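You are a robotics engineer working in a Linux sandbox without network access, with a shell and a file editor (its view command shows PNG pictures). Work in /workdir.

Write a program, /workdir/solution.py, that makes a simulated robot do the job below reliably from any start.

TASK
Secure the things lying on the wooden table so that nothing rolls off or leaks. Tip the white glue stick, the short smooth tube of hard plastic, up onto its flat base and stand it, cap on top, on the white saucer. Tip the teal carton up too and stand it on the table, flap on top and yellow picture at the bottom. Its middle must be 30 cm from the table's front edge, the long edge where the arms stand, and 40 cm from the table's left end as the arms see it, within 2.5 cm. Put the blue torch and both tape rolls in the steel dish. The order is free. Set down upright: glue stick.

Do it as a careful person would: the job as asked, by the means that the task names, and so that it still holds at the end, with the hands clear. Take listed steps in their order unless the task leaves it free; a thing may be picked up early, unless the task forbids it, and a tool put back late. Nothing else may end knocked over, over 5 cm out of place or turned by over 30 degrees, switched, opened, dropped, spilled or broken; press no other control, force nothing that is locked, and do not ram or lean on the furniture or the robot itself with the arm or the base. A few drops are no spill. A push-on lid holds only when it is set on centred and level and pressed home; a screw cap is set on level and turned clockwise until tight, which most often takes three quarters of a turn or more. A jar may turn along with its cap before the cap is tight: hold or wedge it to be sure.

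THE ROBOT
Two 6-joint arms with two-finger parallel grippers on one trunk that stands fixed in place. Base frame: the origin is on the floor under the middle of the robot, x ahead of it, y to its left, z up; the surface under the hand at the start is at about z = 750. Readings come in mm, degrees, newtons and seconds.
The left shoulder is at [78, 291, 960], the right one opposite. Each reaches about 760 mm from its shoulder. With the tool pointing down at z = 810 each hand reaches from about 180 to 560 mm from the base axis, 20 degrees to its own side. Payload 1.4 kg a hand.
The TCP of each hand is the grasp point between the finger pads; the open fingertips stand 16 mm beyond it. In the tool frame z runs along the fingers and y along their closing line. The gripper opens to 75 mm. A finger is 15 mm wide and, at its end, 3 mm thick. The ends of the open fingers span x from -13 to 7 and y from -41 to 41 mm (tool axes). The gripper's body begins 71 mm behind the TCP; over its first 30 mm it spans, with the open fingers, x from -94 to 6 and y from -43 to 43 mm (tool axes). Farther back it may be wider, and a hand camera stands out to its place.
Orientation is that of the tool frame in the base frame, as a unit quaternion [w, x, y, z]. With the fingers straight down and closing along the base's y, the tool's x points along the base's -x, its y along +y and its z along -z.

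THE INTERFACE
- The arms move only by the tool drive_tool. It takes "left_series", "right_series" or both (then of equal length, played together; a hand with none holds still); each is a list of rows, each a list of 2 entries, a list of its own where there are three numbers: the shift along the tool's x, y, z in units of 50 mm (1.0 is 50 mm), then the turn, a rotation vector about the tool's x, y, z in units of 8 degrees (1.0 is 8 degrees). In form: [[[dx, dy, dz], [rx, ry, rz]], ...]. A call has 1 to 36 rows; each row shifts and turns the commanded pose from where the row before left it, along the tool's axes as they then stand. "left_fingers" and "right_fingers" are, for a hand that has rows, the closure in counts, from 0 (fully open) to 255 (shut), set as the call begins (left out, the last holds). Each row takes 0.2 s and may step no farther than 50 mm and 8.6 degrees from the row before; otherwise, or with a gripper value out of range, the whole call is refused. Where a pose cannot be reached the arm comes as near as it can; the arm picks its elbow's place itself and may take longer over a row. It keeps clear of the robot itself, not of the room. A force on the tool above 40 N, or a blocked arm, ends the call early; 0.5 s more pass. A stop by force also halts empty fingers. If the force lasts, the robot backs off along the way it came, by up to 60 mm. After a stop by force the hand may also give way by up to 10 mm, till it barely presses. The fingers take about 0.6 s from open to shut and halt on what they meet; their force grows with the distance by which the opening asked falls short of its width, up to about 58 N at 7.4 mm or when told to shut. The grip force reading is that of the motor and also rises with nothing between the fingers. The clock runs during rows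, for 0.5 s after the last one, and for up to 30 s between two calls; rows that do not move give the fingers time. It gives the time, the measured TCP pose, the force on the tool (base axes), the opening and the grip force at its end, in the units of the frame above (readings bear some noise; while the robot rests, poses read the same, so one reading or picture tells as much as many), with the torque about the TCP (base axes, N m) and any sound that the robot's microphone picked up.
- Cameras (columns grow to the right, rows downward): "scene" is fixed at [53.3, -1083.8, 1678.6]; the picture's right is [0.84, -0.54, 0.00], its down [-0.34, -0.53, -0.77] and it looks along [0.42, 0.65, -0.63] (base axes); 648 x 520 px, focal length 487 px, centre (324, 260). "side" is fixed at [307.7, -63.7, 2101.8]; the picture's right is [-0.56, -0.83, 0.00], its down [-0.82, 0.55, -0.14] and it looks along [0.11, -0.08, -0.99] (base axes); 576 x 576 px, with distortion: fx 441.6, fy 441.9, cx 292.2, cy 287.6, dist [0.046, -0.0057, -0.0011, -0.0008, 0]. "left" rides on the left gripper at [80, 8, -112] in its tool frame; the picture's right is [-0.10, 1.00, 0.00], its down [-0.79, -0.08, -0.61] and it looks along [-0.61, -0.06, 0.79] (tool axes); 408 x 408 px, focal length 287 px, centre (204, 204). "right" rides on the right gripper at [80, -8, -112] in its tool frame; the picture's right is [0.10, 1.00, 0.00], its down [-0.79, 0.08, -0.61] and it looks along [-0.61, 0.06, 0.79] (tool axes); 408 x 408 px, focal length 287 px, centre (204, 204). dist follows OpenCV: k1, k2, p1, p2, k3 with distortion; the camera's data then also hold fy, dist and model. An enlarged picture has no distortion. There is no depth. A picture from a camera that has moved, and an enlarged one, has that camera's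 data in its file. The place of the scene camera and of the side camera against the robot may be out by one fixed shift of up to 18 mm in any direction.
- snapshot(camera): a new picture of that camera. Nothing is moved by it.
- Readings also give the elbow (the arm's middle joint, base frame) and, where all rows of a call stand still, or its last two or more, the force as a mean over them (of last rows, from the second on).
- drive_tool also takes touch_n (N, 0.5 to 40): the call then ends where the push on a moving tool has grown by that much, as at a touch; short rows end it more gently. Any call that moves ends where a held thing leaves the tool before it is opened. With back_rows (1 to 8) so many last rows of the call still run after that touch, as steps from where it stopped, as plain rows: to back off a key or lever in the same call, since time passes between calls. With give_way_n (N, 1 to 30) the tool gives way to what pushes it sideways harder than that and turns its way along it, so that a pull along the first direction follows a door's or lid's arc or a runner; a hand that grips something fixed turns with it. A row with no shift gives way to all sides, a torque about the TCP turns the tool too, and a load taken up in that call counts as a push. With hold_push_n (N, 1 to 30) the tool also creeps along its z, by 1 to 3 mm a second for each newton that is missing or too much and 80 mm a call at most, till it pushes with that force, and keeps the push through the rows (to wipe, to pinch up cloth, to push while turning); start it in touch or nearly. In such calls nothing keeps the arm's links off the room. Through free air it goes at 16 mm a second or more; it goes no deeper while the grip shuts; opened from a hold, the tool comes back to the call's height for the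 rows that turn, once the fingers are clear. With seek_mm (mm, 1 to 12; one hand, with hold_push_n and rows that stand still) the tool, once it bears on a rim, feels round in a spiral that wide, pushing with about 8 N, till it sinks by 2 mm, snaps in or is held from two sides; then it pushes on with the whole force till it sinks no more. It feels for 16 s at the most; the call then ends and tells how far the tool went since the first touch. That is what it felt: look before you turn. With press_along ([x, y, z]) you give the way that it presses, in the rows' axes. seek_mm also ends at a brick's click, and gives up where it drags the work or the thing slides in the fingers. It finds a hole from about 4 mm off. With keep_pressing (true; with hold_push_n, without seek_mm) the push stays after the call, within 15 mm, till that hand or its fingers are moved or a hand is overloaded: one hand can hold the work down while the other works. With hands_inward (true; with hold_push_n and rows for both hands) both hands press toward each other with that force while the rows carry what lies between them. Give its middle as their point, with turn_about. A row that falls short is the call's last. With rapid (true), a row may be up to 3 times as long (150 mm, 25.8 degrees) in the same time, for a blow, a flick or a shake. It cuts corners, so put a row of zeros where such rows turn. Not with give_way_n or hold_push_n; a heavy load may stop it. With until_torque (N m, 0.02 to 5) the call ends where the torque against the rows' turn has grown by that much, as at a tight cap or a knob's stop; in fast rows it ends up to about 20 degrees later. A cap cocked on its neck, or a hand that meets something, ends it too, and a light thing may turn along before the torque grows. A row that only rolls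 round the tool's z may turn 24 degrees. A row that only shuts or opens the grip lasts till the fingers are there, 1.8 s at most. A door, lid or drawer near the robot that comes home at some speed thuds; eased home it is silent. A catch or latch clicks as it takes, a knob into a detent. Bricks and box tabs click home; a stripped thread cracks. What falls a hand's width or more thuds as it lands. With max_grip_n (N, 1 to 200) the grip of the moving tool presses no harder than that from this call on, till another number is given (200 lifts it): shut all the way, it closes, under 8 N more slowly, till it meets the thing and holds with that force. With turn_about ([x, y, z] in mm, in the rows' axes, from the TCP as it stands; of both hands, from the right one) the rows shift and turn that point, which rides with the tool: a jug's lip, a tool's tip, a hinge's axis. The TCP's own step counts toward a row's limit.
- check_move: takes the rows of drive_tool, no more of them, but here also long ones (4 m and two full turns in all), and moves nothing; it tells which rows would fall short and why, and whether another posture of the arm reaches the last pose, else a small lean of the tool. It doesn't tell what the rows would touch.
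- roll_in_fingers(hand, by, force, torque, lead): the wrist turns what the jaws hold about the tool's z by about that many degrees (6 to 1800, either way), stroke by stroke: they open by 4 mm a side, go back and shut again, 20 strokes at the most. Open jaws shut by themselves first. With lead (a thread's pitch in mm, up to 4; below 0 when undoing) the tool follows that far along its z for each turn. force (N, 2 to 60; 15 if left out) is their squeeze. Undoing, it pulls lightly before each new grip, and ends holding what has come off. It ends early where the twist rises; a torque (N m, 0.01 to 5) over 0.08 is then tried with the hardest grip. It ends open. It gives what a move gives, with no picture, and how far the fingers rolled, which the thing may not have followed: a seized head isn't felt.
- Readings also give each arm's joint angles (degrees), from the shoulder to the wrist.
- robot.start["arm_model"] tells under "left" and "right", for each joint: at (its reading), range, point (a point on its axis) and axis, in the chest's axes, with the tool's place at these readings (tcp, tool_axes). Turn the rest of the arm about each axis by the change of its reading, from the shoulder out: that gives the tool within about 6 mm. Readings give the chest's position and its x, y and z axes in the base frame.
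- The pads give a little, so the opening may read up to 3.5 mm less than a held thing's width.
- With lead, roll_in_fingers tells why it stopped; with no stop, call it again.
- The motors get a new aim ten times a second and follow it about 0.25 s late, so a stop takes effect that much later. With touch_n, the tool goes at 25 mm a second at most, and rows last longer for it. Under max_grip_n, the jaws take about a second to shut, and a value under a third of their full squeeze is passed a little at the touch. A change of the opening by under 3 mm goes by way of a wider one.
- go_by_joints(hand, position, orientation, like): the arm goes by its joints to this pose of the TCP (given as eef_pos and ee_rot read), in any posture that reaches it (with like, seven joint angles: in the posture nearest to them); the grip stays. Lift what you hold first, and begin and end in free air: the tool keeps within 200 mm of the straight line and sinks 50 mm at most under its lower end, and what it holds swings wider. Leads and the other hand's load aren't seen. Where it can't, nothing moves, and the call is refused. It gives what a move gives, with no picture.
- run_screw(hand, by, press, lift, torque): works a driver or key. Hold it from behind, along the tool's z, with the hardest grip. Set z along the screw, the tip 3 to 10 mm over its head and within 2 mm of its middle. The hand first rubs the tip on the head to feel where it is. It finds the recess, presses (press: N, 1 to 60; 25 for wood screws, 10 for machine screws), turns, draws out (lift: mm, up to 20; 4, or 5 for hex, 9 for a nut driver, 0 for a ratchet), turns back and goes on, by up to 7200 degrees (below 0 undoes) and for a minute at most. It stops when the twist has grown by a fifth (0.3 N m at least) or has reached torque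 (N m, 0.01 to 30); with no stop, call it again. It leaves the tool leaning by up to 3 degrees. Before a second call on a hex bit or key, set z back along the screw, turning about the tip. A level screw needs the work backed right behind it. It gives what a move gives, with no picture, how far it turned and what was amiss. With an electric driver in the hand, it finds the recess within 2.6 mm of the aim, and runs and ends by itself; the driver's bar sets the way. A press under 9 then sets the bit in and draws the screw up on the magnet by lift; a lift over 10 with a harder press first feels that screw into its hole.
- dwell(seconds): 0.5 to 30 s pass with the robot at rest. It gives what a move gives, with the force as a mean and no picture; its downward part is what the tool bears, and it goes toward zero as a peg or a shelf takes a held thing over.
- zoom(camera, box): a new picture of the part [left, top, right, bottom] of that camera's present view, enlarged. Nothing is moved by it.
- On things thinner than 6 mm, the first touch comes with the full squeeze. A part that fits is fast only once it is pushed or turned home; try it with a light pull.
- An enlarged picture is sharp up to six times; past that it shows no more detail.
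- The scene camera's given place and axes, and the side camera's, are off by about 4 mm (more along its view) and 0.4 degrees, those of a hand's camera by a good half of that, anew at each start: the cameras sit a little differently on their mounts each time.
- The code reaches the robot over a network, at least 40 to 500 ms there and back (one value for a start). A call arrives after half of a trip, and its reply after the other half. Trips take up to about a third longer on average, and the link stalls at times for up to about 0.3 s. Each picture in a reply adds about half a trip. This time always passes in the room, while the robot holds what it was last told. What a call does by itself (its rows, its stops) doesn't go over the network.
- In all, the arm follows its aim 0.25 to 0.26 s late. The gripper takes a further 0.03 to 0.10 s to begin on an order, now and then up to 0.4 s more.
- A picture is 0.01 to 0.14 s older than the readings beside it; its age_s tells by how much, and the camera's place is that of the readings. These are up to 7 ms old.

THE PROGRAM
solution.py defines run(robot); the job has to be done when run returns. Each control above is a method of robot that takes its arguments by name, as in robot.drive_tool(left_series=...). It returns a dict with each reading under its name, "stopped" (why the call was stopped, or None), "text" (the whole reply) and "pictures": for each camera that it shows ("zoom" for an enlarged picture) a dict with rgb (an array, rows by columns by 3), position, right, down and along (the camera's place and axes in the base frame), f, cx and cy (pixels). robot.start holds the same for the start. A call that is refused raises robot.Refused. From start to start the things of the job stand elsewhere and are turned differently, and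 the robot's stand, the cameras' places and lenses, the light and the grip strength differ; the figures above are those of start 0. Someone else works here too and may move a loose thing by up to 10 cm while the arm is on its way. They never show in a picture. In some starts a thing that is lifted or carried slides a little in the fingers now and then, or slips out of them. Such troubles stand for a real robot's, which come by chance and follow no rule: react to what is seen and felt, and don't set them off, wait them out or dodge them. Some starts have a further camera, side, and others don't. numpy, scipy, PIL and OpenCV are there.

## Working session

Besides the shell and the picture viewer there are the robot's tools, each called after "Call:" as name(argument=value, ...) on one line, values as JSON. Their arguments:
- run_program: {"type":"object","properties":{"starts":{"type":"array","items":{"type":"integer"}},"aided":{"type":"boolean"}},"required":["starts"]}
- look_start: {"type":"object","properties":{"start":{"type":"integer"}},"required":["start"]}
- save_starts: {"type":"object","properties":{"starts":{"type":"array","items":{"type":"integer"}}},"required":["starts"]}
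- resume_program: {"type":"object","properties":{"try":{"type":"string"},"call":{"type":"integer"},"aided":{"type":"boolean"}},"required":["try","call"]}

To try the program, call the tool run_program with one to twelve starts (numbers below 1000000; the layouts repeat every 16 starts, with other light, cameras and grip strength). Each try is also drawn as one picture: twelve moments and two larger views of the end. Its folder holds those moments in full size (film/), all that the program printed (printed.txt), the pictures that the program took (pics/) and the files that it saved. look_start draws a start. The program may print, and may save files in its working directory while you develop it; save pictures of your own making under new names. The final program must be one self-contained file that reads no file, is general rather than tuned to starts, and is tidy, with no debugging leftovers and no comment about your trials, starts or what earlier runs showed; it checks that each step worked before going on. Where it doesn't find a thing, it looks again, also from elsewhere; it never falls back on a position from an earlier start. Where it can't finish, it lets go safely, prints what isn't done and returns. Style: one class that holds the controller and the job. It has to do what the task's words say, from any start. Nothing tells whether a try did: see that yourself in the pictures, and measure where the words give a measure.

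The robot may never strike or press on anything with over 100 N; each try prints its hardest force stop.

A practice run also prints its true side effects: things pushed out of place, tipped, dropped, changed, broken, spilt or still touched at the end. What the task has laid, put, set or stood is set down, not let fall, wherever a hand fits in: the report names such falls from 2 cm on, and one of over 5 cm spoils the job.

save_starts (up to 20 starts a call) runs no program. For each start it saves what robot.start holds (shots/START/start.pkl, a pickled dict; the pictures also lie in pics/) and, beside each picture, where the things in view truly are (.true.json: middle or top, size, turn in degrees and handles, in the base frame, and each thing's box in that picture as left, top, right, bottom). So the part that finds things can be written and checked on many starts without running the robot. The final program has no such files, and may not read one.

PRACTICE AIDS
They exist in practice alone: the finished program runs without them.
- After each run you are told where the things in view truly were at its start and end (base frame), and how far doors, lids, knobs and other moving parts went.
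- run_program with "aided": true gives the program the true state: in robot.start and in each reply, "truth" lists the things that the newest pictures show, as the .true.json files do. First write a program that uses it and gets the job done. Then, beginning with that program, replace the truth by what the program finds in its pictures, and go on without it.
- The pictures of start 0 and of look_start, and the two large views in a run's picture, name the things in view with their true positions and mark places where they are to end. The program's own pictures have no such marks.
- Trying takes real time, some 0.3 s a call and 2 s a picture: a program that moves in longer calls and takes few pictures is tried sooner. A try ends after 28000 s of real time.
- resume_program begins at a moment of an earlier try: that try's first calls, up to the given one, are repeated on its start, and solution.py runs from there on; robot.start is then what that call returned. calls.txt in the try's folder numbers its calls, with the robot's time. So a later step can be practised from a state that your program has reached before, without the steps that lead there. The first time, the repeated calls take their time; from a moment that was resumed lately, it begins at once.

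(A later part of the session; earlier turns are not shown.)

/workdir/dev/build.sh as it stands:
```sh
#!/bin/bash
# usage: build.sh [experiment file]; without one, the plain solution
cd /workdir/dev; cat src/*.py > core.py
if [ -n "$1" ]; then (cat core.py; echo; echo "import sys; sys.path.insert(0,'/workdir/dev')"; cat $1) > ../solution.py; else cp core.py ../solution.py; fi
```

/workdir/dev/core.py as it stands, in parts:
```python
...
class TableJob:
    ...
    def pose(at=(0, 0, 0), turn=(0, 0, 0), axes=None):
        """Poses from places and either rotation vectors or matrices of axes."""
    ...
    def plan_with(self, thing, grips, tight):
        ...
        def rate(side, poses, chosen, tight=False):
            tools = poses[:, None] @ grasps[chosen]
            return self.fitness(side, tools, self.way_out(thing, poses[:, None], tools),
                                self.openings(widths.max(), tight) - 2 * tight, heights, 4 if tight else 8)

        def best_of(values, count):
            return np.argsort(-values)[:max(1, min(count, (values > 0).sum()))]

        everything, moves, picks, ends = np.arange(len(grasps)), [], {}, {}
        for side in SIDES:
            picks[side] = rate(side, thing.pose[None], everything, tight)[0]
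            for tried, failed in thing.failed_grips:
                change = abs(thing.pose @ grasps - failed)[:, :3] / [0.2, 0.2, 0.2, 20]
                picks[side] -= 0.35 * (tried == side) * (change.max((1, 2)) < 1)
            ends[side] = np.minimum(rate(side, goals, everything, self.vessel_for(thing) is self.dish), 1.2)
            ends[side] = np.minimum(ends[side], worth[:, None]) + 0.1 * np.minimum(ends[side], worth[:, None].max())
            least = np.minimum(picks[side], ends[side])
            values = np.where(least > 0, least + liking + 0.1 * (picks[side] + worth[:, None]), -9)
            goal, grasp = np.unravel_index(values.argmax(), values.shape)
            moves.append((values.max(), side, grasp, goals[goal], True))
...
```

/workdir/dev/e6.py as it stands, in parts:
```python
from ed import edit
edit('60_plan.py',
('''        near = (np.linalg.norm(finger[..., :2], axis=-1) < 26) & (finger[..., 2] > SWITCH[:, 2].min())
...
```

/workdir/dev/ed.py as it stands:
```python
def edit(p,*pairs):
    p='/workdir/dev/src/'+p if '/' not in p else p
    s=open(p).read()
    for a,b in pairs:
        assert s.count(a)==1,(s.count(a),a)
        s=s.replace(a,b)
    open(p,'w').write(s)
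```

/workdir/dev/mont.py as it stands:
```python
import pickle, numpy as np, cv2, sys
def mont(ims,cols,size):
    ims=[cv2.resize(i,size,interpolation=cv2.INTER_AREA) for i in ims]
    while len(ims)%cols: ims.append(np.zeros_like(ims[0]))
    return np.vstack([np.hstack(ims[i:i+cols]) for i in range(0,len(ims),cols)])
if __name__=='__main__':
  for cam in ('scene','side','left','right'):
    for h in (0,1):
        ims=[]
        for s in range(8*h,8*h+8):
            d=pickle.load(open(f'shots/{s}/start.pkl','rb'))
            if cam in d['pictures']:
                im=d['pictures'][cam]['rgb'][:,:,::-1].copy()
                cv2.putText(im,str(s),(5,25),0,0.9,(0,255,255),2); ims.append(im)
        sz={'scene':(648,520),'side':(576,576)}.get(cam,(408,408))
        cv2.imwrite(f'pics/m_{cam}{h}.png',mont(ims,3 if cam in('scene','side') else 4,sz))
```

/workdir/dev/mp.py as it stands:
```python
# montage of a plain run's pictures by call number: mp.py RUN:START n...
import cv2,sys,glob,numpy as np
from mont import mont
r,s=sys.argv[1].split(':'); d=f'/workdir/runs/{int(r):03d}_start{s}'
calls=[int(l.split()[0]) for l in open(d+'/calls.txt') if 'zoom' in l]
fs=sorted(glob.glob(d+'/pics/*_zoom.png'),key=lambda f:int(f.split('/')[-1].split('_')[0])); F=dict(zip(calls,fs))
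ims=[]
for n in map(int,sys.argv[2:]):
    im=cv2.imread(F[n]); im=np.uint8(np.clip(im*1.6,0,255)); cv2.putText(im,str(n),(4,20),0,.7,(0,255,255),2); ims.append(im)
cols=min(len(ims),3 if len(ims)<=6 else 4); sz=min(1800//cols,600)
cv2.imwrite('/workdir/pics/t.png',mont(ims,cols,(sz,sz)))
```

View /workdir/pics/t.png

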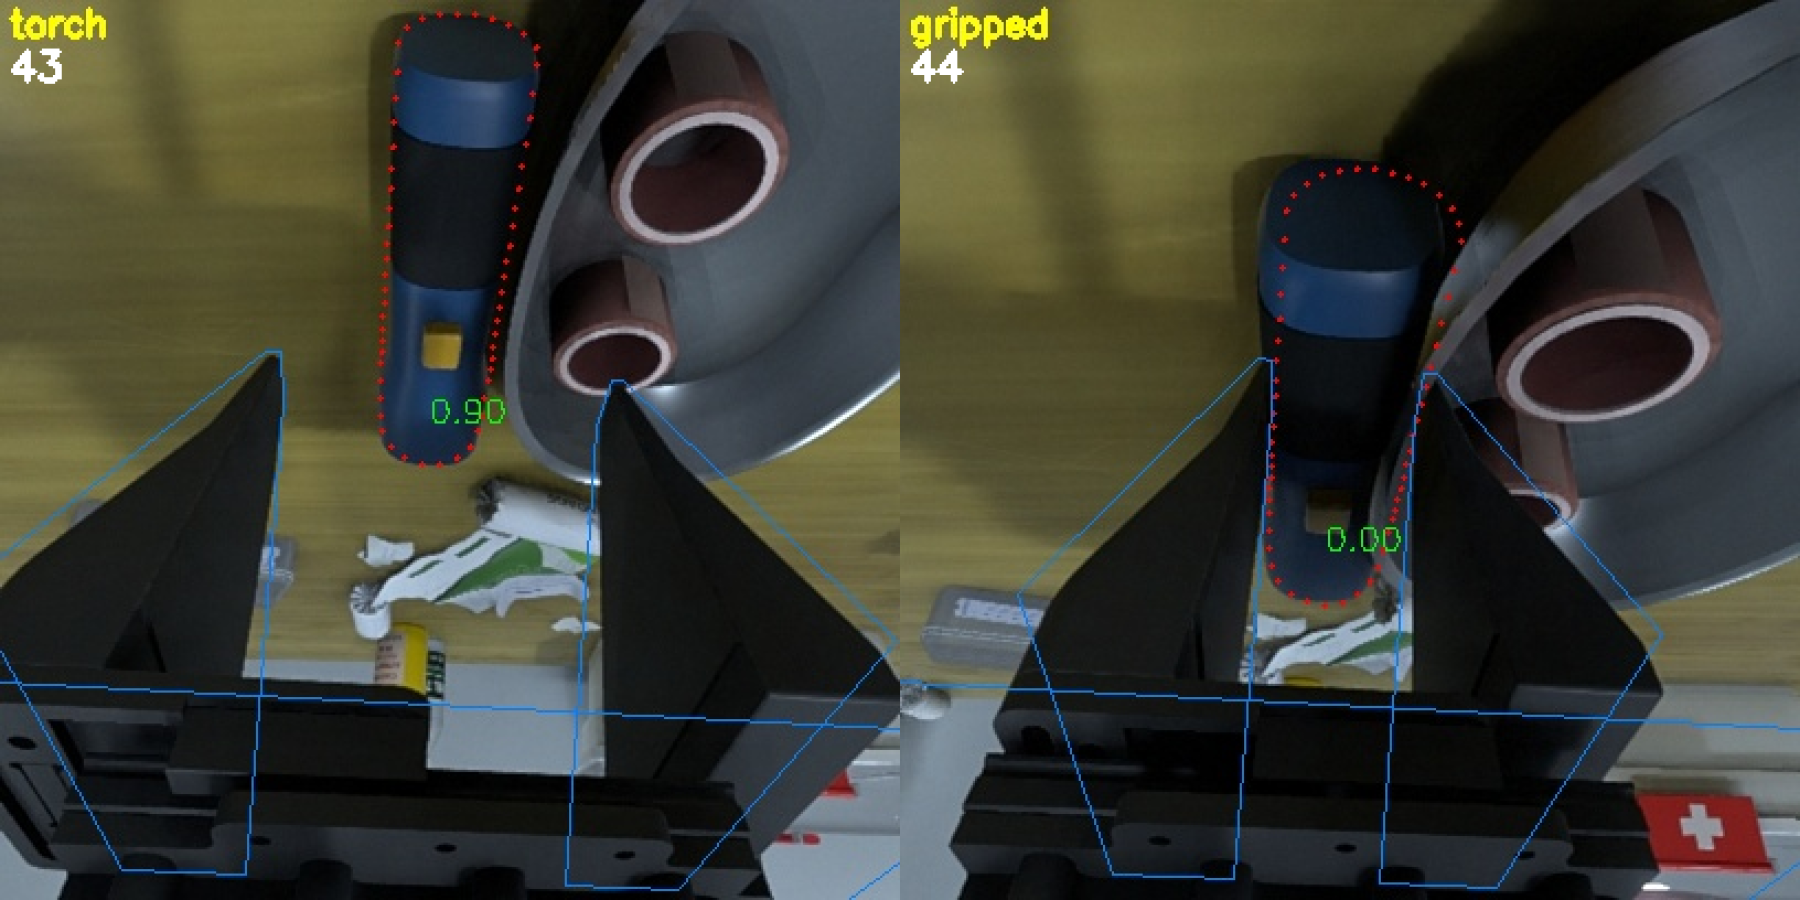

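```bash
cd /workdir/dev; cat > e7.py <<'EOF'
from ed import edit
edit('60_plan.py',
('''            picks[side] = rate(side, thing.pose[None], everything, tight)[0]
''','''            # The fingers have to be clear when nearly shut too, so that they take nothing else along.
            picks[side] = np.min([rate(side, thing.pose[None], everything, narrow)[0] for narrow in {tight, True}], 0)
'''))
EOF
PYTHONPATH=. python3 e7.py && ./build.sh && awk 'length>120' core.py; cp core.py core36.py; cd ..; (python3 dev/t74.py 0 1 2 3 4 5 6 7 > /tmp/a2.txt 2>&1 & python3 dev/t74.py 8 9 10 11 12 13 14 15 > /tmp/b2.txt 2>&1; wait); diff <(cat /tmp/a.txt /tmp/b.txt | sed 's/ [0-9]*s$//') <(cat /tmp/a2.txt /tmp/b2.txt| sed 's/ [0-9]*s$//'); python3 -m pyflakes solution.py 2>&1 | head; cmp solution.py dev/core.py && echo plain
python3 - <<'EOF'
import numpy as np
r=np.random.default_rng(7); 
for rep in range(4):
    print([int(16*r.integers(200,62000)+l) for l in r.permutation(16)])
EOF
```

```text
python3.13: No module named pyflakes
plain
[340979, 278506, 714614, 255208, 982561, 443294, 475984, 502103, 579220, 550509, 506943, 987538, 801820, 786981, 695625, 618411]
[494511, 378332, 247938, 985320, 14848, 99303, 193451, 961366, 687476, 875162, 201557, 716097, 368605, 486745, 6883, 613838]
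[721847, 505283, 609292, 864777, 681536, 360420, 639233, 594682, 110214, 61784, 655954, 386495, 594830, 322619, 226325, 151725]
[404757, 960183, 944003, 215801, 10704, 667452, 17311, 300244, 494701, 867480, 95014, 657998, 530266, 133329, 839346, 838811]
```

Call:
run_program(starts=[340979,278506,714614,255208,982561,443294])

```text
start 340979: the program ran to its end; ended at 585 s after 293 calls; force stops 0; side effects: none; picture: runs/043_start340979/film.png
truly, at the start (base frame, mm): glue stick middle [364.0, 168.0, 760.0], turned -90.0 degrees; saucer top [587.0, 167.0, 755.0], turned 11.0 degrees; cough syrup carton middle [450.0, 51.0, 771.0], turned 0.0 degrees; table top top [765.0, -200.0, 750.0], turned -90.0 degrees; pocket torch middle [486.0, 326.0, 767.0], turned 107.0 degrees; dressing dish top [380.0, -200.0, 754.0], turned -93.0 degrees; plaster tape roll middle [391.0, 107.0, 762.0], turned -89.0 degrees; plaster tape roll middle [321.0, -36.0, 762.0], turned -115.0 degrees; glue stick cap middle [332.0, 168.0, 760.0], turned -90.0 degrees; carton flap middle [450.0, 123.0, 771.0], turned to -0.0 degrees (shut 0.0, open 88.0); steel dressing dish middle [380.0, -200.0, 769.0], turned -93.0 degrees; torch switch middle [486.0, 328.0, 784.0], slid to 0.0 (shut 0.0, open 8.0); saucer middle [587.0, 167.0, 759.0], turned 11.0 degrees; long wrapped bandage middle [616.0, -216.0, 762.0]
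truly, at the end (base frame, mm): glue stick middle [589.0, 164.0, 791.0], turned 16.0 degrees; saucer top [587.0, 167.0, 755.0], turned 11.0 degrees; cough syrup carton middle [598.0, -4.0, 821.0], turned -140.0 degrees; table top top [765.0, -200.0, 750.0], turned -90.0 degrees; pocket torch middle [391.0, -194.0, 771.0], turned -90.0 degrees; dressing dish top [380.0, -197.0, 754.0], turned -92.0 degrees; plaster tape roll middle [355.0, -219.0, 766.0], turned 177.0 degrees; plaster tape roll middle [358.0, -171.0, 766.0], turned -170.0 degrees
truly, parts that move: carton flap turns from 0 (shut) to 88 (open) degrees: -0 at the start, -0 to -0 on the way, -0 at the end; torch switch slides from 0 (shut) to 8 (open) mm: 0 at the start, 0 to 0 on the way, 0 at the end; red latch turns from 0 (shut) to 70 (open) degrees: 0 at the start, 0 to 0 on the way, 0 at the end; clear case lid turns from 0 (shut) to 95 (open) degrees: -0 at the start, -0 to -0 on the way, -0 at the end; first-aid box lid turns from 0 (shut) to 90 (open) degrees: -0 at the start, -0 to -0 on the way, -0 at the end
All is done.

start 278506: the program ran to its end; ended at 54 s after 22 calls; force stops 0; side effects: none; picture: runs/043_start278506/film.png
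truly, at the start (base frame, mm): glue stick middle [263.0, 118.0, 760.0], turned -90.0 degrees; saucer top [500.0, 227.0, 755.0], turned 46.0 degrees; cough syrup carton middle [350.0, 1.0, 771.0], turned 0.0 degrees; table top top [665.0, -250.0, 750.0], turned -90.0 degrees; pocket torch middle [259.0, 241.0, 767.0], turned -178.0 degrees; dressing dish top [360.0, -321.0, 754.0], turned -36.0 degrees; plaster tape roll middle [217.0, 54.0, 762.0], turned -91.0 degrees; plaster tape roll middle [214.0, -244.0, 762.0], turned -109.0 degrees; carton flap middle [350.0, 73.0, 771.0], turned to -0.0 degrees (shut 0.0, open 88.0); glue stick cap middle [231.0, 118.0, 760.0], turned -90.0 degrees; steel dressing dish middle [360.0, -321.0, 769.0], turned -36.0 degrees; saucer middle [500.0, 227.0, 759.0], turned 46.0 degrees; long wrapped bandage middle [516.0, -266.0, 762.0]; red latch middle [710.0, -113.0, 848.0], turned to 0.0 degrees (shut 0.0, open 70.0); long gauze roll middle [668.0, 90.0, 763.0]; torn foil wrapper middle [612.0, -319.0, 753.0]
truly, at the end (base frame, mm): glue stick middle [263.0, 118.0, 760.0], turned -90.0 degrees; saucer top [500.0, 227.0, 755.0], turned 46.0 degrees; cough syrup carton middle [350.0, 1.0, 771.0], turned 0.0 degrees; table top top [665.0, -250.0, 750.0], turned -90.0 degrees; pocket torch middle [259.0, 241.0, 767.0], turned -178.0 degrees; dressing dish top [360.0, -321.0, 754.0], turned -36.0 degrees; plaster tape roll middle [217.0, 54.0, 762.0], turned -91.0 degrees; plaster tape roll middle [214.0, -244.0, 762.0], turned -109.0 degrees
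truly, parts that move: carton flap turns from 0 (shut) to 88 (open) degrees: -0 at the start, -0 to -0 on the way, -0 at the end; red latch turns from 0 (shut) to 70 (open) degrees: 0 at the start, 0 to 0 on the way, 0 at the end; clear case lid turns from 0 (shut) to 95 (open) degrees: -0 at the start, -0 to -0 on the way, -0 at the end; first-aid box lid turns from 0 (shut) to 90 (open) degrees: -0 at the start, -0 to -0 on the way, -0 at the end
Giving up: the left hand's camera can't be placed over the table.
Not done: torch, tape roll, tape roll, carton, glue stick.

start 714614: the program ran to its end; ended at 572 s after 288 calls; force stops 0; side effects: none; picture: runs/043_start714614/film.png
truly, at the start (base frame, mm): glue stick middle [364.0, 168.0, 760.0], turned -90.0 degrees; saucer top [623.0, 219.0, 755.0], turned -45.0 degrees; cough syrup carton middle [450.0, 51.0, 771.0], turned 0.0 degrees; table top top [765.0, -200.0, 750.0], turned -90.0 degrees; pocket torch middle [392.0, 330.0, 767.0], turned 161.0 degrees; dressing dish top [439.0, -253.0, 754.0], turned -165.0 degrees; plaster tape roll middle [360.0, 42.0, 762.0], turned -31.0 degrees; plaster tape roll middle [321.0, -116.0, 762.0], turned -16.0 degrees; glue stick cap middle [332.0, 168.0, 760.0], turned -90.0 degrees; carton flap middle [450.0, 123.0, 771.0], turned to -0.0 degrees (shut 0.0, open 88.0); torch switch middle [390.0, 330.0, 784.0], slid to 0.0 (shut 0.0, open 8.0); steel dressing dish middle [439.0, -253.0, 769.0], turned -165.0 degrees; saucer middle [623.0, 219.0, 759.0], turned -45.0 degrees; long wrapped bandage middle [616.0, -216.0, 762.0]
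truly, at the end (base frame, mm): glue stick middle [624.0, 208.0, 791.0], turned 137.0 degrees; saucer top [623.0, 219.0, 755.0], turned -45.0 degrees; cough syrup carton middle [600.0, -7.0, 821.0], turned -180.0 degrees; table top top [765.0, -200.0, 750.0], turned -90.0 degrees; pocket torch middle [440.0, -245.0, 771.0], turned -167.0 degrees; dressing dish top [439.0, -255.0, 754.0], turned -164.0 degrees; plaster tape roll middle [424.0, -284.0, 766.0], turned -36.0 degrees; plaster tape roll middle [467.0, -272.0, 766.0], turned 160.0 degrees
truly, parts that move: carton flap turns from 0 (shut) to 88 (open) degrees: -0 at the start, -0 to 0.3 on the way, -0 at the end; torch switch slides from 0 (shut) to 8 (open) mm: 0 at the start, 0 to 0 on the way, 0 at the end; red latch turns from 0 (shut) to 70 (open) degrees: 0 at the start, 0 to 0 on the way, 0 at the end; clear case lid turns from 0 (shut) to 95 (open) degrees: -0 at the start, -0 to -0 on the way, -0 at the end; first-aid box lid turns from 0 (shut) to 90 (open) degrees: -0 at the start, -0 to -0 on the way, -0 at the end
Trouble: the left arm stopped: stopped in row 11 (left hand): the held thing left the tool; the commanded pose is now the measured one.
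All is done.

start 255208: the program ran to its end; ended at 603 s after 314 calls; force stops 0; side effects: none; picture: runs/043_start255208/film.png
truly, at the start (base frame, mm): glue stick middle [314.0, 68.0, 760.0], turned -90.0 degrees; saucer top [569.0, 51.0, 755.0], turned -176.0 degrees; cough syrup carton middle [400.0, -49.0, 771.0], turned 0.0 degrees; table top top [715.0, -300.0, 750.0], turned -90.0 degrees; pocket torch middle [454.0, 213.0, 767.0], turned 123.0 degrees; dressing dish top [412.0, -321.0, 754.0], turned 1.0 degrees; plaster tape roll middle [321.0, -71.0, 762.0], turned 63.0 degrees; plaster tape roll middle [271.0, -250.0, 762.0], turned 155.0 degrees; glue stick cap middle [282.0, 68.0, 760.0], turned -90.0 degrees; carton flap middle [400.0, 23.0, 771.0], turned to -0.0 degrees (shut 0.0, open 88.0); steel dressing dish middle [412.0, -321.0, 769.0], turned 1.0 degrees; torch switch middle [452.0, 215.0, 784.0], slid to 0.0 (shut 0.0, open 8.0); long wrapped bandage middle [566.0, -316.0, 762.0]; saucer middle [569.0, 51.0, 759.0], turned -176.0 degrees; paper scrap middle [628.0, -433.0, 754.0]; torn foil wrapper middle [662.0, -369.0, 753.0]
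truly, at the end (base frame, mm): glue stick middle [571.0, 57.0, 791.0], turned 102.0 degrees; saucer top [569.0, 51.0, 755.0], turned -176.0 degrees; cough syrup carton middle [550.0, -97.0, 821.0], turned -120.0 degrees; table top top [715.0, -300.0, 750.0], turned -90.0 degrees; pocket torch middle [408.0, -311.0, 771.0], turned 5.0 degrees; dressing dish top [412.0, -322.0, 754.0], turned 4.0 degrees; plaster tape roll middle [435.0, -344.0, 766.0], turned -15.0 degrees; plaster tape roll middle [387.0, -347.0, 766.0], turned -41.0 degrees
truly, parts that move: carton flap turns from 0 (shut) to 88 (open) degrees: -0 at the start, -0 to -0 on the way, -0 at the end; torch switch slides from 0 (shut) to 8 (open) mm: 0 at the start, 0 to 0 on the way, -0 at the end; red latch turns from 0 (shut) to 70 (open) degrees: 0 at the start, 0 to 0 on the way, 0 at the end; clear case lid turns from 0 (shut) to 95 (open) degrees: -0 at the start, -0 to -0 on the way, -0 at the end; first-aid box lid turns from 0 (shut) to 90 (open) degrees: -0 at the start, -0 to -0 on the way, -0 at the end
All is done.

start 982561: the program ran to its end; ended at 630 s after 285 calls; force stops 0; side effects: none; picture: runs/043_start982561/film.png
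truly, at the start (base frame, mm): glue stick middle [263.0, 118.0, 760.0], turned -90.0 degrees; saucer top [524.0, 133.0, 755.0], turned 153.0 degrees; cough syrup carton middle [350.0, 1.0, 771.0], turned 0.0 degrees; table top top [665.0, -250.0, 750.0], turned -90.0 degrees; pocket torch middle [431.0, 292.0, 767.0], turned -139.0 degrees; dressing dish top [371.0, -201.0, 754.0], turned -51.0 degrees; plaster tape roll middle [238.0, -50.0, 762.0], turned 137.0 degrees; plaster tape roll middle [213.0, -133.0, 762.0], turned -7.0 degrees; carton flap middle [350.0, 73.0, 771.0], turned to -0.0 degrees (shut 0.0, open 88.0); glue stick cap middle [231.0, 118.0, 760.0], turned -90.0 degrees; steel dressing dish middle [371.0, -201.0, 769.0], turned -51.0 degrees; torch switch middle [429.0, 290.0, 784.0], slid to 0.0 (shut 0.0, open 8.0); saucer middle [524.0, 133.0, 759.0], turned 153.0 degrees; long wrapped bandage middle [516.0, -266.0, 762.0]; red latch middle [710.0, -113.0, 848.0], turned to 0.0 degrees (shut 0.0, open 70.0); torn foil wrapper middle [612.0, -319.0, 753.0]
truly, at the end (base frame, mm): glue stick middle [527.0, 130.0, 791.0], turned 100.0 degrees; saucer top [524.0, 133.0, 755.0], turned 153.0 degrees; cough syrup carton middle [497.0, -51.0, 821.0], turned -60.0 degrees; table top top [665.0, -250.0, 750.0], turned -90.0 degrees; pocket torch middle [384.0, -198.0, 771.0], turned 126.0 degrees; dressing dish top [372.0, -202.0, 754.0], turned -53.0 degrees; plaster tape roll middle [340.0, -199.0, 766.0], turned 68.0 degrees; plaster tape roll middle [373.0, -240.0, 766.0], turned 65.0 degrees
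truly, parts that move: carton flap turns from 0 (shut) to 88 (open) degrees: -0 at the start, -0 to -0 on the way, -0 at the end; torch switch slides from 0 (shut) to 8 (open) mm: 0 at the start, 0 to 0 on the way, -0 at the end; red latch turns from 0 (shut) to 70 (open) degrees: 0 at the start, 0 to 0 on the way, 0 at the end; clear case lid turns from 0 (shut) to 95 (open) degrees: -0 at the start, -0 to -0 on the way, -0 at the end; first-aid box lid turns from 0 (shut) to 90 (open) degrees: -0 at the start, -0 to -0 on the way, -0 at the end
All is done.

start 443294: the program ran to its end; ended at 493 s after 232 calls; force stops 0; side effects: none; picture: runs/043_start443294/film.png
truly, at the start (base frame, mm): glue stick middle [364.0, 168.0, 760.0], turned -90.0 degrees; saucer top [621.0, 171.0, 755.0], turned -12.0 degrees; cough syrup carton middle [450.0, 51.0, 771.0], turned 0.0 degrees; table top top [765.0, -200.0, 750.0], turned -90.0 degrees; pocket torch middle [352.0, 333.0, 767.0], turned -22.0 degrees; dressing dish top [386.0, -216.0, 754.0], turned 132.0 degrees; plaster tape roll middle [347.0, 7.0, 762.0], turned -75.0 degrees; plaster tape roll middle [396.0, -65.0, 762.0], turned -105.0 degrees; glue stick cap middle [332.0, 168.0, 760.0], turned -90.0 degrees; carton flap middle [450.0, 123.0, 771.0], turned to -0.0 degrees (shut 0.0, open 88.0); torch switch middle [355.0, 332.0, 784.0], slid to 0.0 (shut 0.0, open 8.0); steel dressing dish middle [386.0, -216.0, 769.0], turned 132.0 degrees; saucer middle [621.0, 171.0, 759.0], turned -12.0 degrees; long wrapped bandage middle [616.0, -216.0, 762.0]
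truly, at the end (base frame, mm): glue stick middle [614.0, 163.0, 791.0], turned 20.0 degrees; saucer top [621.0, 171.0, 755.0], turned -12.0 degrees; cough syrup carton middle [598.0, 2.0, 821.0], turned -169.0 degrees; table top top [765.0, -200.0, 750.0], turned -90.0 degrees; pocket torch middle [376.0, -223.0, 771.0], turned -49.0 degrees; dressing dish top [387.0, -217.0, 754.0], turned 132.0 degrees; plaster tape roll middle [385.0, -182.0, 766.0], turned -25.0 degrees; plaster tape roll middle [415.0, -217.0, 766.0], turned -175.0 degrees
truly, parts that move: carton flap turns from 0 (shut) to 88 (open) degrees: -0 at the start, -0 to -0 on the way, -0 at the end; torch switch slides from 0 (shut) to 8 (open) mm: 0 at the start, 0 to 0 on the way, 0 at the end; red latch turns from 0 (shut) to 70 (open) degrees: 0 at the start, 0 to 0 on the way, 0 at the end; clear case lid turns from 0 (shut) to 95 (open) degrees: -0 at the start, -0 to -0 on the way, -0 at the end; first-aid box lid turns from 0 (shut) to 90 (open) degrees: -0 at the start, -0 to -0 on the way, -0 at the end
All is done.
```

```bash
cd /workdir; cat dev/src/40_calib.py; cut -c1-140 runs/043_start278506/calls.txt; ls runs/043_start278506/pics
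```

```text
    # ---------------------------------------------------------------- calibration on the wood's grain

    def grain_of(self, shot, corner, shape, pitch, sigma):
        """The wood's grain seen from above, band-passed and of even contrast, and where there is wood."""
        rgb = self.from_above(shot, shot.rgb, corner, shape, pitch)
        rim = 2 * int(4.5 / pitch) + 1
        mask = cv2.erode(self.is_wood(rgb).astype(np.float32), np.ones((rim, rim)))
        light = np.log(rgb[..., 0] + rgb[..., 1] + 1e-3)
        band = (self.blur(light, mask, sigma / pitch) - self.blur(light, mask, 3 * sigma / pitch)) * mask
        return band / np.sqrt(self.blur(band * band, mask, 8 / pitch) + 1e-5), cv2.erode(mask, np.ones((3, 3)))

    def map_grain(self):
        """Keep the grain, coarse and fine, with its slopes, as the map that the hand cameras are placed on."""
        self.grain = []
        for sigma in (2.0, 1.2):
            band, mask = self.grain_of(self.overview, MAP[:2], MAP[2:], 1.0, sigma)
            self.grain.append(cv2.merge([band, *np.gradient(band), mask]))

    def on_map(self, image, points):
        return self.sample(image, points[..., 1::-1] - MAP[1::-1])

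    def grain_points(self, shot, pitch, sigma):
        """Shuffled points of the grain in a hand's picture: rays, values, slopes along y, and lines' headings."""
        origin = shot.pose[:3, 3]
        reach = np.clip(1.5 * (origin[2] - TABLE), 280, 420)
        size = int(2 * reach / pitch)
        band, mask = self.grain_of(shot, origin[:2] - reach, (size, size), pitch, sigma)
        cells = np.argwhere(mask > 0)
        cells = np.random.default_rng(0).permutation(cells[np.hypot(*(cells * pitch - reach).T) < reach])[:20000]
        points = np.c_[origin[:2] - reach + cells * pitch, np.full(len(cells), TABLE)]
        slope_x, slope_y = np.gradient(band, pitch)
        heading = (cv2.GaussianBlur(part * mask, (0, 0), 8 / pitch)[tuple(cells.T)]
                   for part in (slope_x ** 2 - slope_y ** 2, 2 * slope_x * slope_y, slope_x ** 2 + slope_y ** 2))
        cosine, sine, energy = heading
        return ((points - origin) @ shot.pose[:3, :3], band[tuple(cells.T)], slope_y[tuple(cells.T)],
                (cosine + 1j * sine) / (energy + 1e-9))

    def settle_on_grain(self, camera, rays, values, layer, rounds, damping=0.01):
        """Refine a camera's pose until its grain lies on the map's; returns the pose and their correlation."""
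        for _ in range(rounds):
            points = self.hit(camera, rays)
            arms = points - camera[:3, 3]
            found = self.on_map(layer, points)
            slope = np.c_[found[:, 1:3], -(found[:, 1:3] * arms[:, :2]).sum(1) / arms[:, 2]]
            rates = np.c_[slope, np.radians(np.cross(arms, slope))]
            seen = found[:, 3] > 0.99
            misfit = values - found[:, 0]
            weighted = rates * (0.1 * seen / (1 + misfit ** 2))[:, None]
            camera = self.nudge(camera, 1.5 * np.linalg.solve(weighted.T @ rates + damping * np.eye(6),
                                                              weighted.T @ misfit))
        ours, theirs = values[seen], found[seen, 0]
        return camera, (ours @ theirs) / np.sqrt((ours @ ours) * (theirs @ theirs) + 1e-9) * (seen.mean() > 0.3)

    def search_grain(self, shot):
        """Bring a hand camera that may be several degrees off near its true pose."""
        rays, _, _, heading = (part[:1500] for part in self.grain_points(shot, 1.5, 1.3))
        if len(rays) < 1500:
            return
        rays = rays @ shot.pose[:3, :3].T
        lever = np.linalg.inv(self.mount(shot.camera))

        def turned(camera, turn):
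            return self.nudge(camera @ lever, np.r_[0, 0, 0, turn]) @ np.linalg.inv(lever)

        def crooked(lean):
            line = np.array([lean[0], 1, lean[1]]) - rays * lean[1] / rays[:, 2:]
            return np.r_[abs(heading) ** 3 * (np.arctan2(-line[:, 0], line[:, 1]) - np.angle(heading) / 2), lean * 0.05]

        # The grain runs along the table, which gives two angles; the third, the height and x are searched.
        lean = least_squares(crooked, [0, 0], loss="cauchy", f_scale=0.02).x
        shot.pose = turned(shot.pose, np.degrees([-lean[1], 0, lean[0]]))
        rays, values, _, _ = self.grain_points(shot, 2.0, 2.0)
        band = np.ascontiguousarray(self.grain[0][..., 0])
        trials = []
        for pitch in range(-9, 10):
            for rise in range(-20, 21, 4):
                cameras = self.pose(np.arange(-30, 31, 2)[:, None] * X + rise * Z) @ turned(shot.pose, pitch * Y)
                fits = self.on_map(band, self.hit(cameras, rays[:800])) @ values[:800]
                trials.append((fits.max(), cameras[fits.argmax()]))
        trials.sort(key=lambda trial: -trial[0])
        shot.pose = max((self.settle_on_grain(camera, rays[:2000], values[:2000], self.grain[0], 8, 0.3)
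                         for _, camera in trials[:12]), key=lambda result: result[1])[0]

    def locate_camera(self, shot):
        """Find a hand camera's true pose from the grain and note what it tells; returns whether that succeeded."""
        rays, values, _, _ = self.grain_points(shot, 2.0, 2.0)
        if len(rays) < 1500:
            return False
        shot.pose = self.settle_on_grain(shot.pose, rays[:3000], values[:3000], self.grain[0], 8, 0.3)[0]
        rays, values, slopes, _ = self.grain_points(shot, 1.2, 1.2)
        if len(rays) < 5000:
            return False
        camera = self.settle_on_grain(shot.pose, rays[:5000], values[:5000], self.grain[1], 6)[0]
        # Only scratches and specks tell the place along the grain.
        shifts = np.arange(-35, 36)
        cameras, specks = self.pose(shifts[:, None] * Y) @ camera, np.ascontiguousarray(self.grain[1][..., 2])
        fits = np.array([self.on_map(specks, self.hit(camera, rays)) @ slopes for camera in cameras])
        best = fits.argmax()
        shot.pose, match = self.settle_on_grain(cameras[best], rays, values, self.grain[1], 10)
        shot.rays = rays[:40]
        points = self.hit(shot.pose, shot.rays)
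        shot.seen = (points - self.overview.pose[:3, 3]) @ self.overview.pose[:3, :3]
        # How shifts of those points, each across the grain and all together along it, tell the tool's error.
        mount = self.mount(shot.camera)
        nudged = self.nudge(shot.pose @ np.linalg.inv(mount), np.diag([0.8] * 3 + [0.15] * 3)) @ mount
        shot.gain = np.linalg.pinv(self.shifts_on_grain(self.hit(nudged, shot.rays) - points))
        return match > 0.55 and fits[best] > 1.6 * fits[abs(shifts - shifts[best]) > 6].max()

    @staticmethod
    def shifts_on_grain(shifts):
        return np.concatenate([shifts[..., 0], shifts[..., 1].mean(-1, keepdims=True)], -1)

    def learn_from(self, shot, search=False):
        """Place a hand's picture on the map and, if that works, add it to the calibration of its arm."""
        self.place_camera(shot)
        if search:
            self.search_grain(shot)
        if not self.locate_camera(shot):
            return False
        self.sights.append(shot)
        self.fit_errors([shot.camera])
        return True

    def find_fingertips(self, side, shots):
        """The rays to the open fingers' tips, which are the part of all these pictures that is never wood."""
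        stack = np.array([shot.rgb for shot in shots])
        yellow = np.sort((stack @ [1, 1, -2]).astype(np.float32), 0)[-2]
        shot = SimpleNamespace(**{**vars(shots[0]), "pose": self.mount(side, USUAL_ERRORS)})
        for tip in FINGERTIPS:
            left, top = self.project(shot, tip).astype(int) - 16
            part = cv2.resize(yellow[top:top + 40, left:left + 32], None, fx=4, fy=4, interpolation=cv2.INTER_CUBIC)
            labels = cv2.connectedComponents(np.uint8(part < (np.median(part[:16]) + np.percentile(part, 4)) / 2))[1]
            rows, columns = np.nonzero(labels == np.bincount(labels.ravel(), minlength=2)[1:].argmax() + 1)
            end = columns[rows < rows.min(initial=999) + 8]
            if len(end) and rows.min() > 8 and np.ptp(end) < 36:
                spot = np.array([left + (end.mean() + 0.5) / 4, top + rows.min() / 4]) - 0.5
                self.fingertips[side].append((tip, (spot - shot.middle) / shot.f))

    def fit_errors(self, sides, camera_too=False):
        """Fit the joints' zeros, the shoulders' places and the cameras' mounts, and if asked the overview's camera."""
        stacks = [[np.array([getattr(shot, name) for shot in self.sights if shot.camera == side])
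                   for name in ("joints", "rays", "seen", "gain")] for side in sides]

        def misfit(values):
            parts = [values[-6:] / ([10.0] * 3 + [0.4] * 3)]
            above = self.nudge(self.overview.stated, values[-6:]) if camera_too else self.overview.pose
            for side, errors, (joints, rays, seen, gain) in zip(sides, np.split(values[:-6], len(sides)), stacks):
                mount = self.mount(side, errors)
                shifts = self.hit(self.tool_at(side, joints, errors) @ mount, rays) - self.hit(above, seen)
                parts.append((errors - USUAL_ERRORS) / ERRORS_SPREAD)
                parts.append((self.shifts_on_grain(shifts)[:, None] @ gain).ravel())
                for tip, ray in self.fingertips[side]:
                    local = (tip - mount[:3, 3]) @ mount[:3, :3]
                    parts.append((local[:2] / local[2] - ray) / 0.002)
            return np.concatenate(parts)

        start = np.concatenate([self.errors[side] for side in sides] + [self.camera_error])
        values = least_squares(misfit, start, loss="soft_l1", f_scale=2, x_scale="jac", ftol=1e-4).x
        self.errors.update(zip(sides, np.split(values[:-6], len(sides))))
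        if camera_too:
            self.camera_error = values[-6:]
            self.place_camera(self.overview)

    def looking_down(self, at, lean=0.0, heading=0.0):
        """The tool at a place, leaning forward from straight down and then turned about the vertical."""
        return self.pose(at, heading * Z) @ self.pose(turn=(180 - lean) * Y)

    def calibrate(self):
        """Look at the table from several postures of each arm and learn the arms' and the overview's errors."""
        self.map_grain()
        for side, sign in SIDES.items():
            self.follow(side, READY)
            shots, placed = [], 0
            for x, y, z, lean, heading in LOOKOUTS:
                target = self.looking_down([x, sign * y, z], lean, sign * heading)
                self.follow(side, self.inverse(side, target)[0])
                shots.append(self.picture(side))
                placed += placed > 1 and self.learn_from(shots[-1]) or self.learn_from(shots[-1], search=True)
            self.follow(side, [READY, PARKED])
            if placed < 3:
                raise self.Trouble(f"the {side} hand's camera can't be placed over the table")
            self.find_fingertips(side, shots)
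        self.fit_errors(list(SIDES), camera_too=True)
        self.map_grain()
        for shot in self.sights:
            self.place_camera(shot)
        self.sights = list(filter(self.locate_camera, self.sights))
        self.fit_errors(list(SIDES), camera_too=True)
1 1.3 s go_by_joints
2 6.2 s drive_tool
3 7.5 s go_by_joints
4 12.4 s drive_tool
5 12.6 s zoom
6 12.8 s zoom
7 13.1 s zoom
8 13.4 s zoom
9 18.4 s drive_tool
10 21.1 s drive_tool
11 21.3 s zoom
12 25.9 s drive_tool
13 26.0 s zoom
14 32.0 s drive_tool
15 32.2 s zoom
16 37.0 s drive_tool
17 37.1 s zoom
18 42.3 s drive_tool
19 42.5 s zoom
20 47.1 s drive_tool
21 47.2 s zoom
22 53.8 s drive_tool
000_left.json
000_left.png
000_right.json
000_right.png
000_scene.json
000_scene.png
000_side.json
000_side.png
007_zoom.json
007_zoom.png
008_zoom.json
008_zoom.png
009_zoom.json
009_zoom.png
010_zoom.json
010_zoom.png
014_zoom.json
014_zoom.png
017_zoom.json
017_zoom.png
020_zoom.json
020_zoom.png
022_zoom.json
022_zoom.png
026_zoom.json
026_zoom.png
028_zoom.json
028_zoom.png
```

```bash
cd /workdir/dev; python3 mp.py 43:278506 5 6 7 8 11 13 15 17 19 21; cat rec.py; cat ../runs/043_start278506/pics/000_scene.json; cat ../runs/043_start278506/pics/014_zoom.json
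```

```text
import pickle,copy,numpy as np,time
class Rec:
    """records every call and reply"""
    def __init__(s,robot): s.r=robot; s.start=robot.start; s.Refused=robot.Refused; s.log=[('start',{},robot.start)]
    def __getattr__(s,n):
        f=getattr(s.r,n)
        def g(**k):
            try: r=f(**k)
            except s.Refused as e: s.log.append((n,k,str(e))); raise
            s.log.append((n,k,r)); return r
        return g
    def save(s): pickle.dump(s.log,open('log.pkl','wb'))
class Replay:
    class Refused(Exception): pass
    class End(BaseException): pass
    def __init__(s,path): s.log=pickle.load(open(path+'/log.pkl','rb')); s.start=s.log[0][2]; s.i=0
    def __getattr__(s,n):
        def g(**k):
            s.i+=1
            if s.i>=len(s.log): raise s.End('end of log')
            m,kk,r=s.log[s.i]
            if m!=n: raise s.End(f'call {s.i}: {n} but log has {m}')
            if isinstance(r,str): raise s.Refused(r)
            return r
        return g
{"position": [284.5, -1166.9, 1685.0], "right": [1.0, -0.0088, 0.0], "down": [-0.0053, -0.5997, -0.8002], "along": [0.0071, 0.8002, -0.5997], "f": 714.3, "cx": 324.0, "cy": 260.0, "age_s": 0.074}{"position": [300.5, 207.8, 1041.6], "right": [0.0981, 0.9952, -0.0024], "down": [0.7893, -0.0762, 0.6093], "along": [0.6062, -0.0617, -0.793], "f": 287.1, "cx": 204.0, "cy": 204.0, "age_s": 0.05}
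```

View /workdir/pics/t.png

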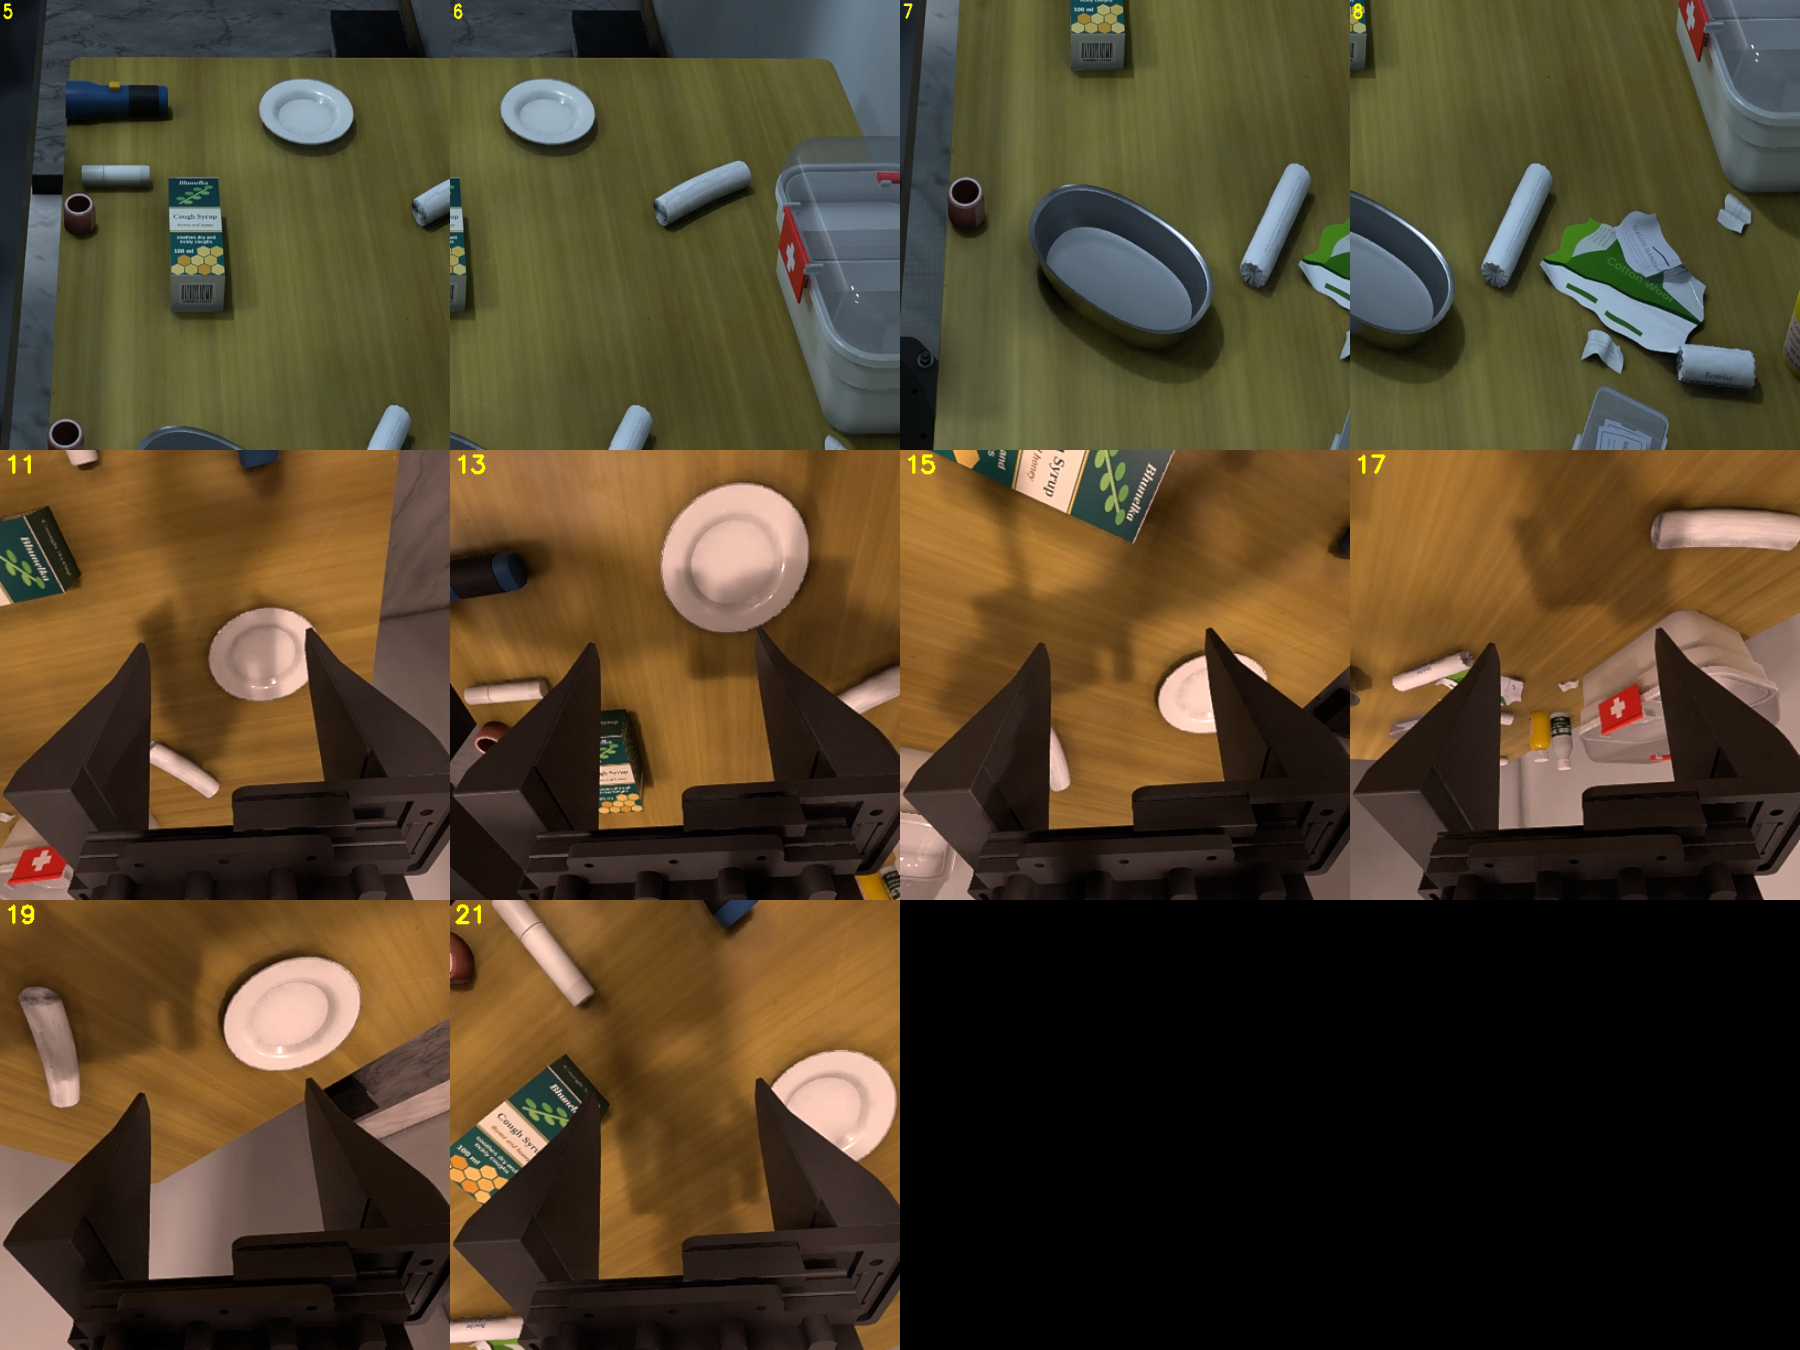

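Call:
save_starts(starts=[3001,3002,3003,3004,3005,3006,3007,3008,3009,3010,3011,3012,3013,3014,3015,3016,3017,3018,3019,278506])

```text
shots/3001: start.pkl, pics/000_scene.true.json, pics/000_right.true.json, pics/000_left.true.json, pics/000_side.true.json
shots/3002: start.pkl, pics/000_scene.true.json, pics/000_right.true.json, pics/000_left.true.json, pics/000_side.true.json
shots/3003: start.pkl, pics/000_scene.true.json, pics/000_right.true.json, pics/000_left.true.json, pics/000_side.true.json
shots/3004: start.pkl, pics/000_scene.true.json, pics/000_right.true.json, pics/000_left.true.json, pics/000_side.true.json
shots/3005: start.pkl, pics/000_scene.true.json, pics/000_right.true.json, pics/000_left.true.json, pics/000_side.true.json
shots/3006: start.pkl, pics/000_scene.true.json, pics/000_right.true.json, pics/000_left.true.json, pics/000_side.true.json
shots/3007: start.pkl, pics/000_scene.true.json, pics/000_right.true.json, pics/000_left.true.json, pics/000_side.true.json
shots/3008: start.pkl, pics/000_scene.true.json, pics/000_right.true.json, pics/000_left.true.json, pics/000_side.true.json
shots/3009: start.pkl, pics/000_scene.true.json, pics/000_right.true.json, pics/000_left.true.json, pics/000_side.true.json
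shots/3010: start.pkl, pics/000_scene.true.json, pics/000_right.true.json, pics/000_left.true.json, pics/000_side.true.json
shots/3011: start.pkl, pics/000_scene.true.json, pics/000_right.true.json, pics/000_left.true.json, pics/000_side.true.json
shots/3012: start.pkl, pics/000_scene.true.json, pics/000_right.true.json, pics/000_left.true.json, pics/000_side.true.json
shots/3013: start.pkl, pics/000_scene.true.json, pics/000_right.true.json, pics/000_left.true.json, pics/000_side.true.json
shots/3014: start.pkl, pics/000_scene.true.json, pics/000_right.true.json, pics/000_left.true.json, pics/000_side.true.json
shots/3015: start.pkl, pics/000_scene.true.json, pics/000_right.true.json, pics/000_left.true.json, pics/000_side.true.json
shots/3016: start.pkl, pics/000_scene.true.json, pics/000_right.true.json, pics/000_left.true.json, pics/000_side.true.json
shots/3017: start.pkl, pics/000_scene.true.json, pics/000_right.true.json, pics/000_left.true.json, pics/000_side.true.json
shots/3018: start.pkl, pics/000_scene.true.json, pics/000_right.true.json, pics/000_left.true.json, pics/000_side.true.json
shots/3019: start.pkl, pics/000_scene.true.json, pics/000_right.true.json, pics/000_left.true.json, pics/000_side.true.json
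shots/278506: start.pkl, pics/000_scene.true.json, pics/000_right.true.json, pics/000_left.true.json, pics/000_side.true.json
```

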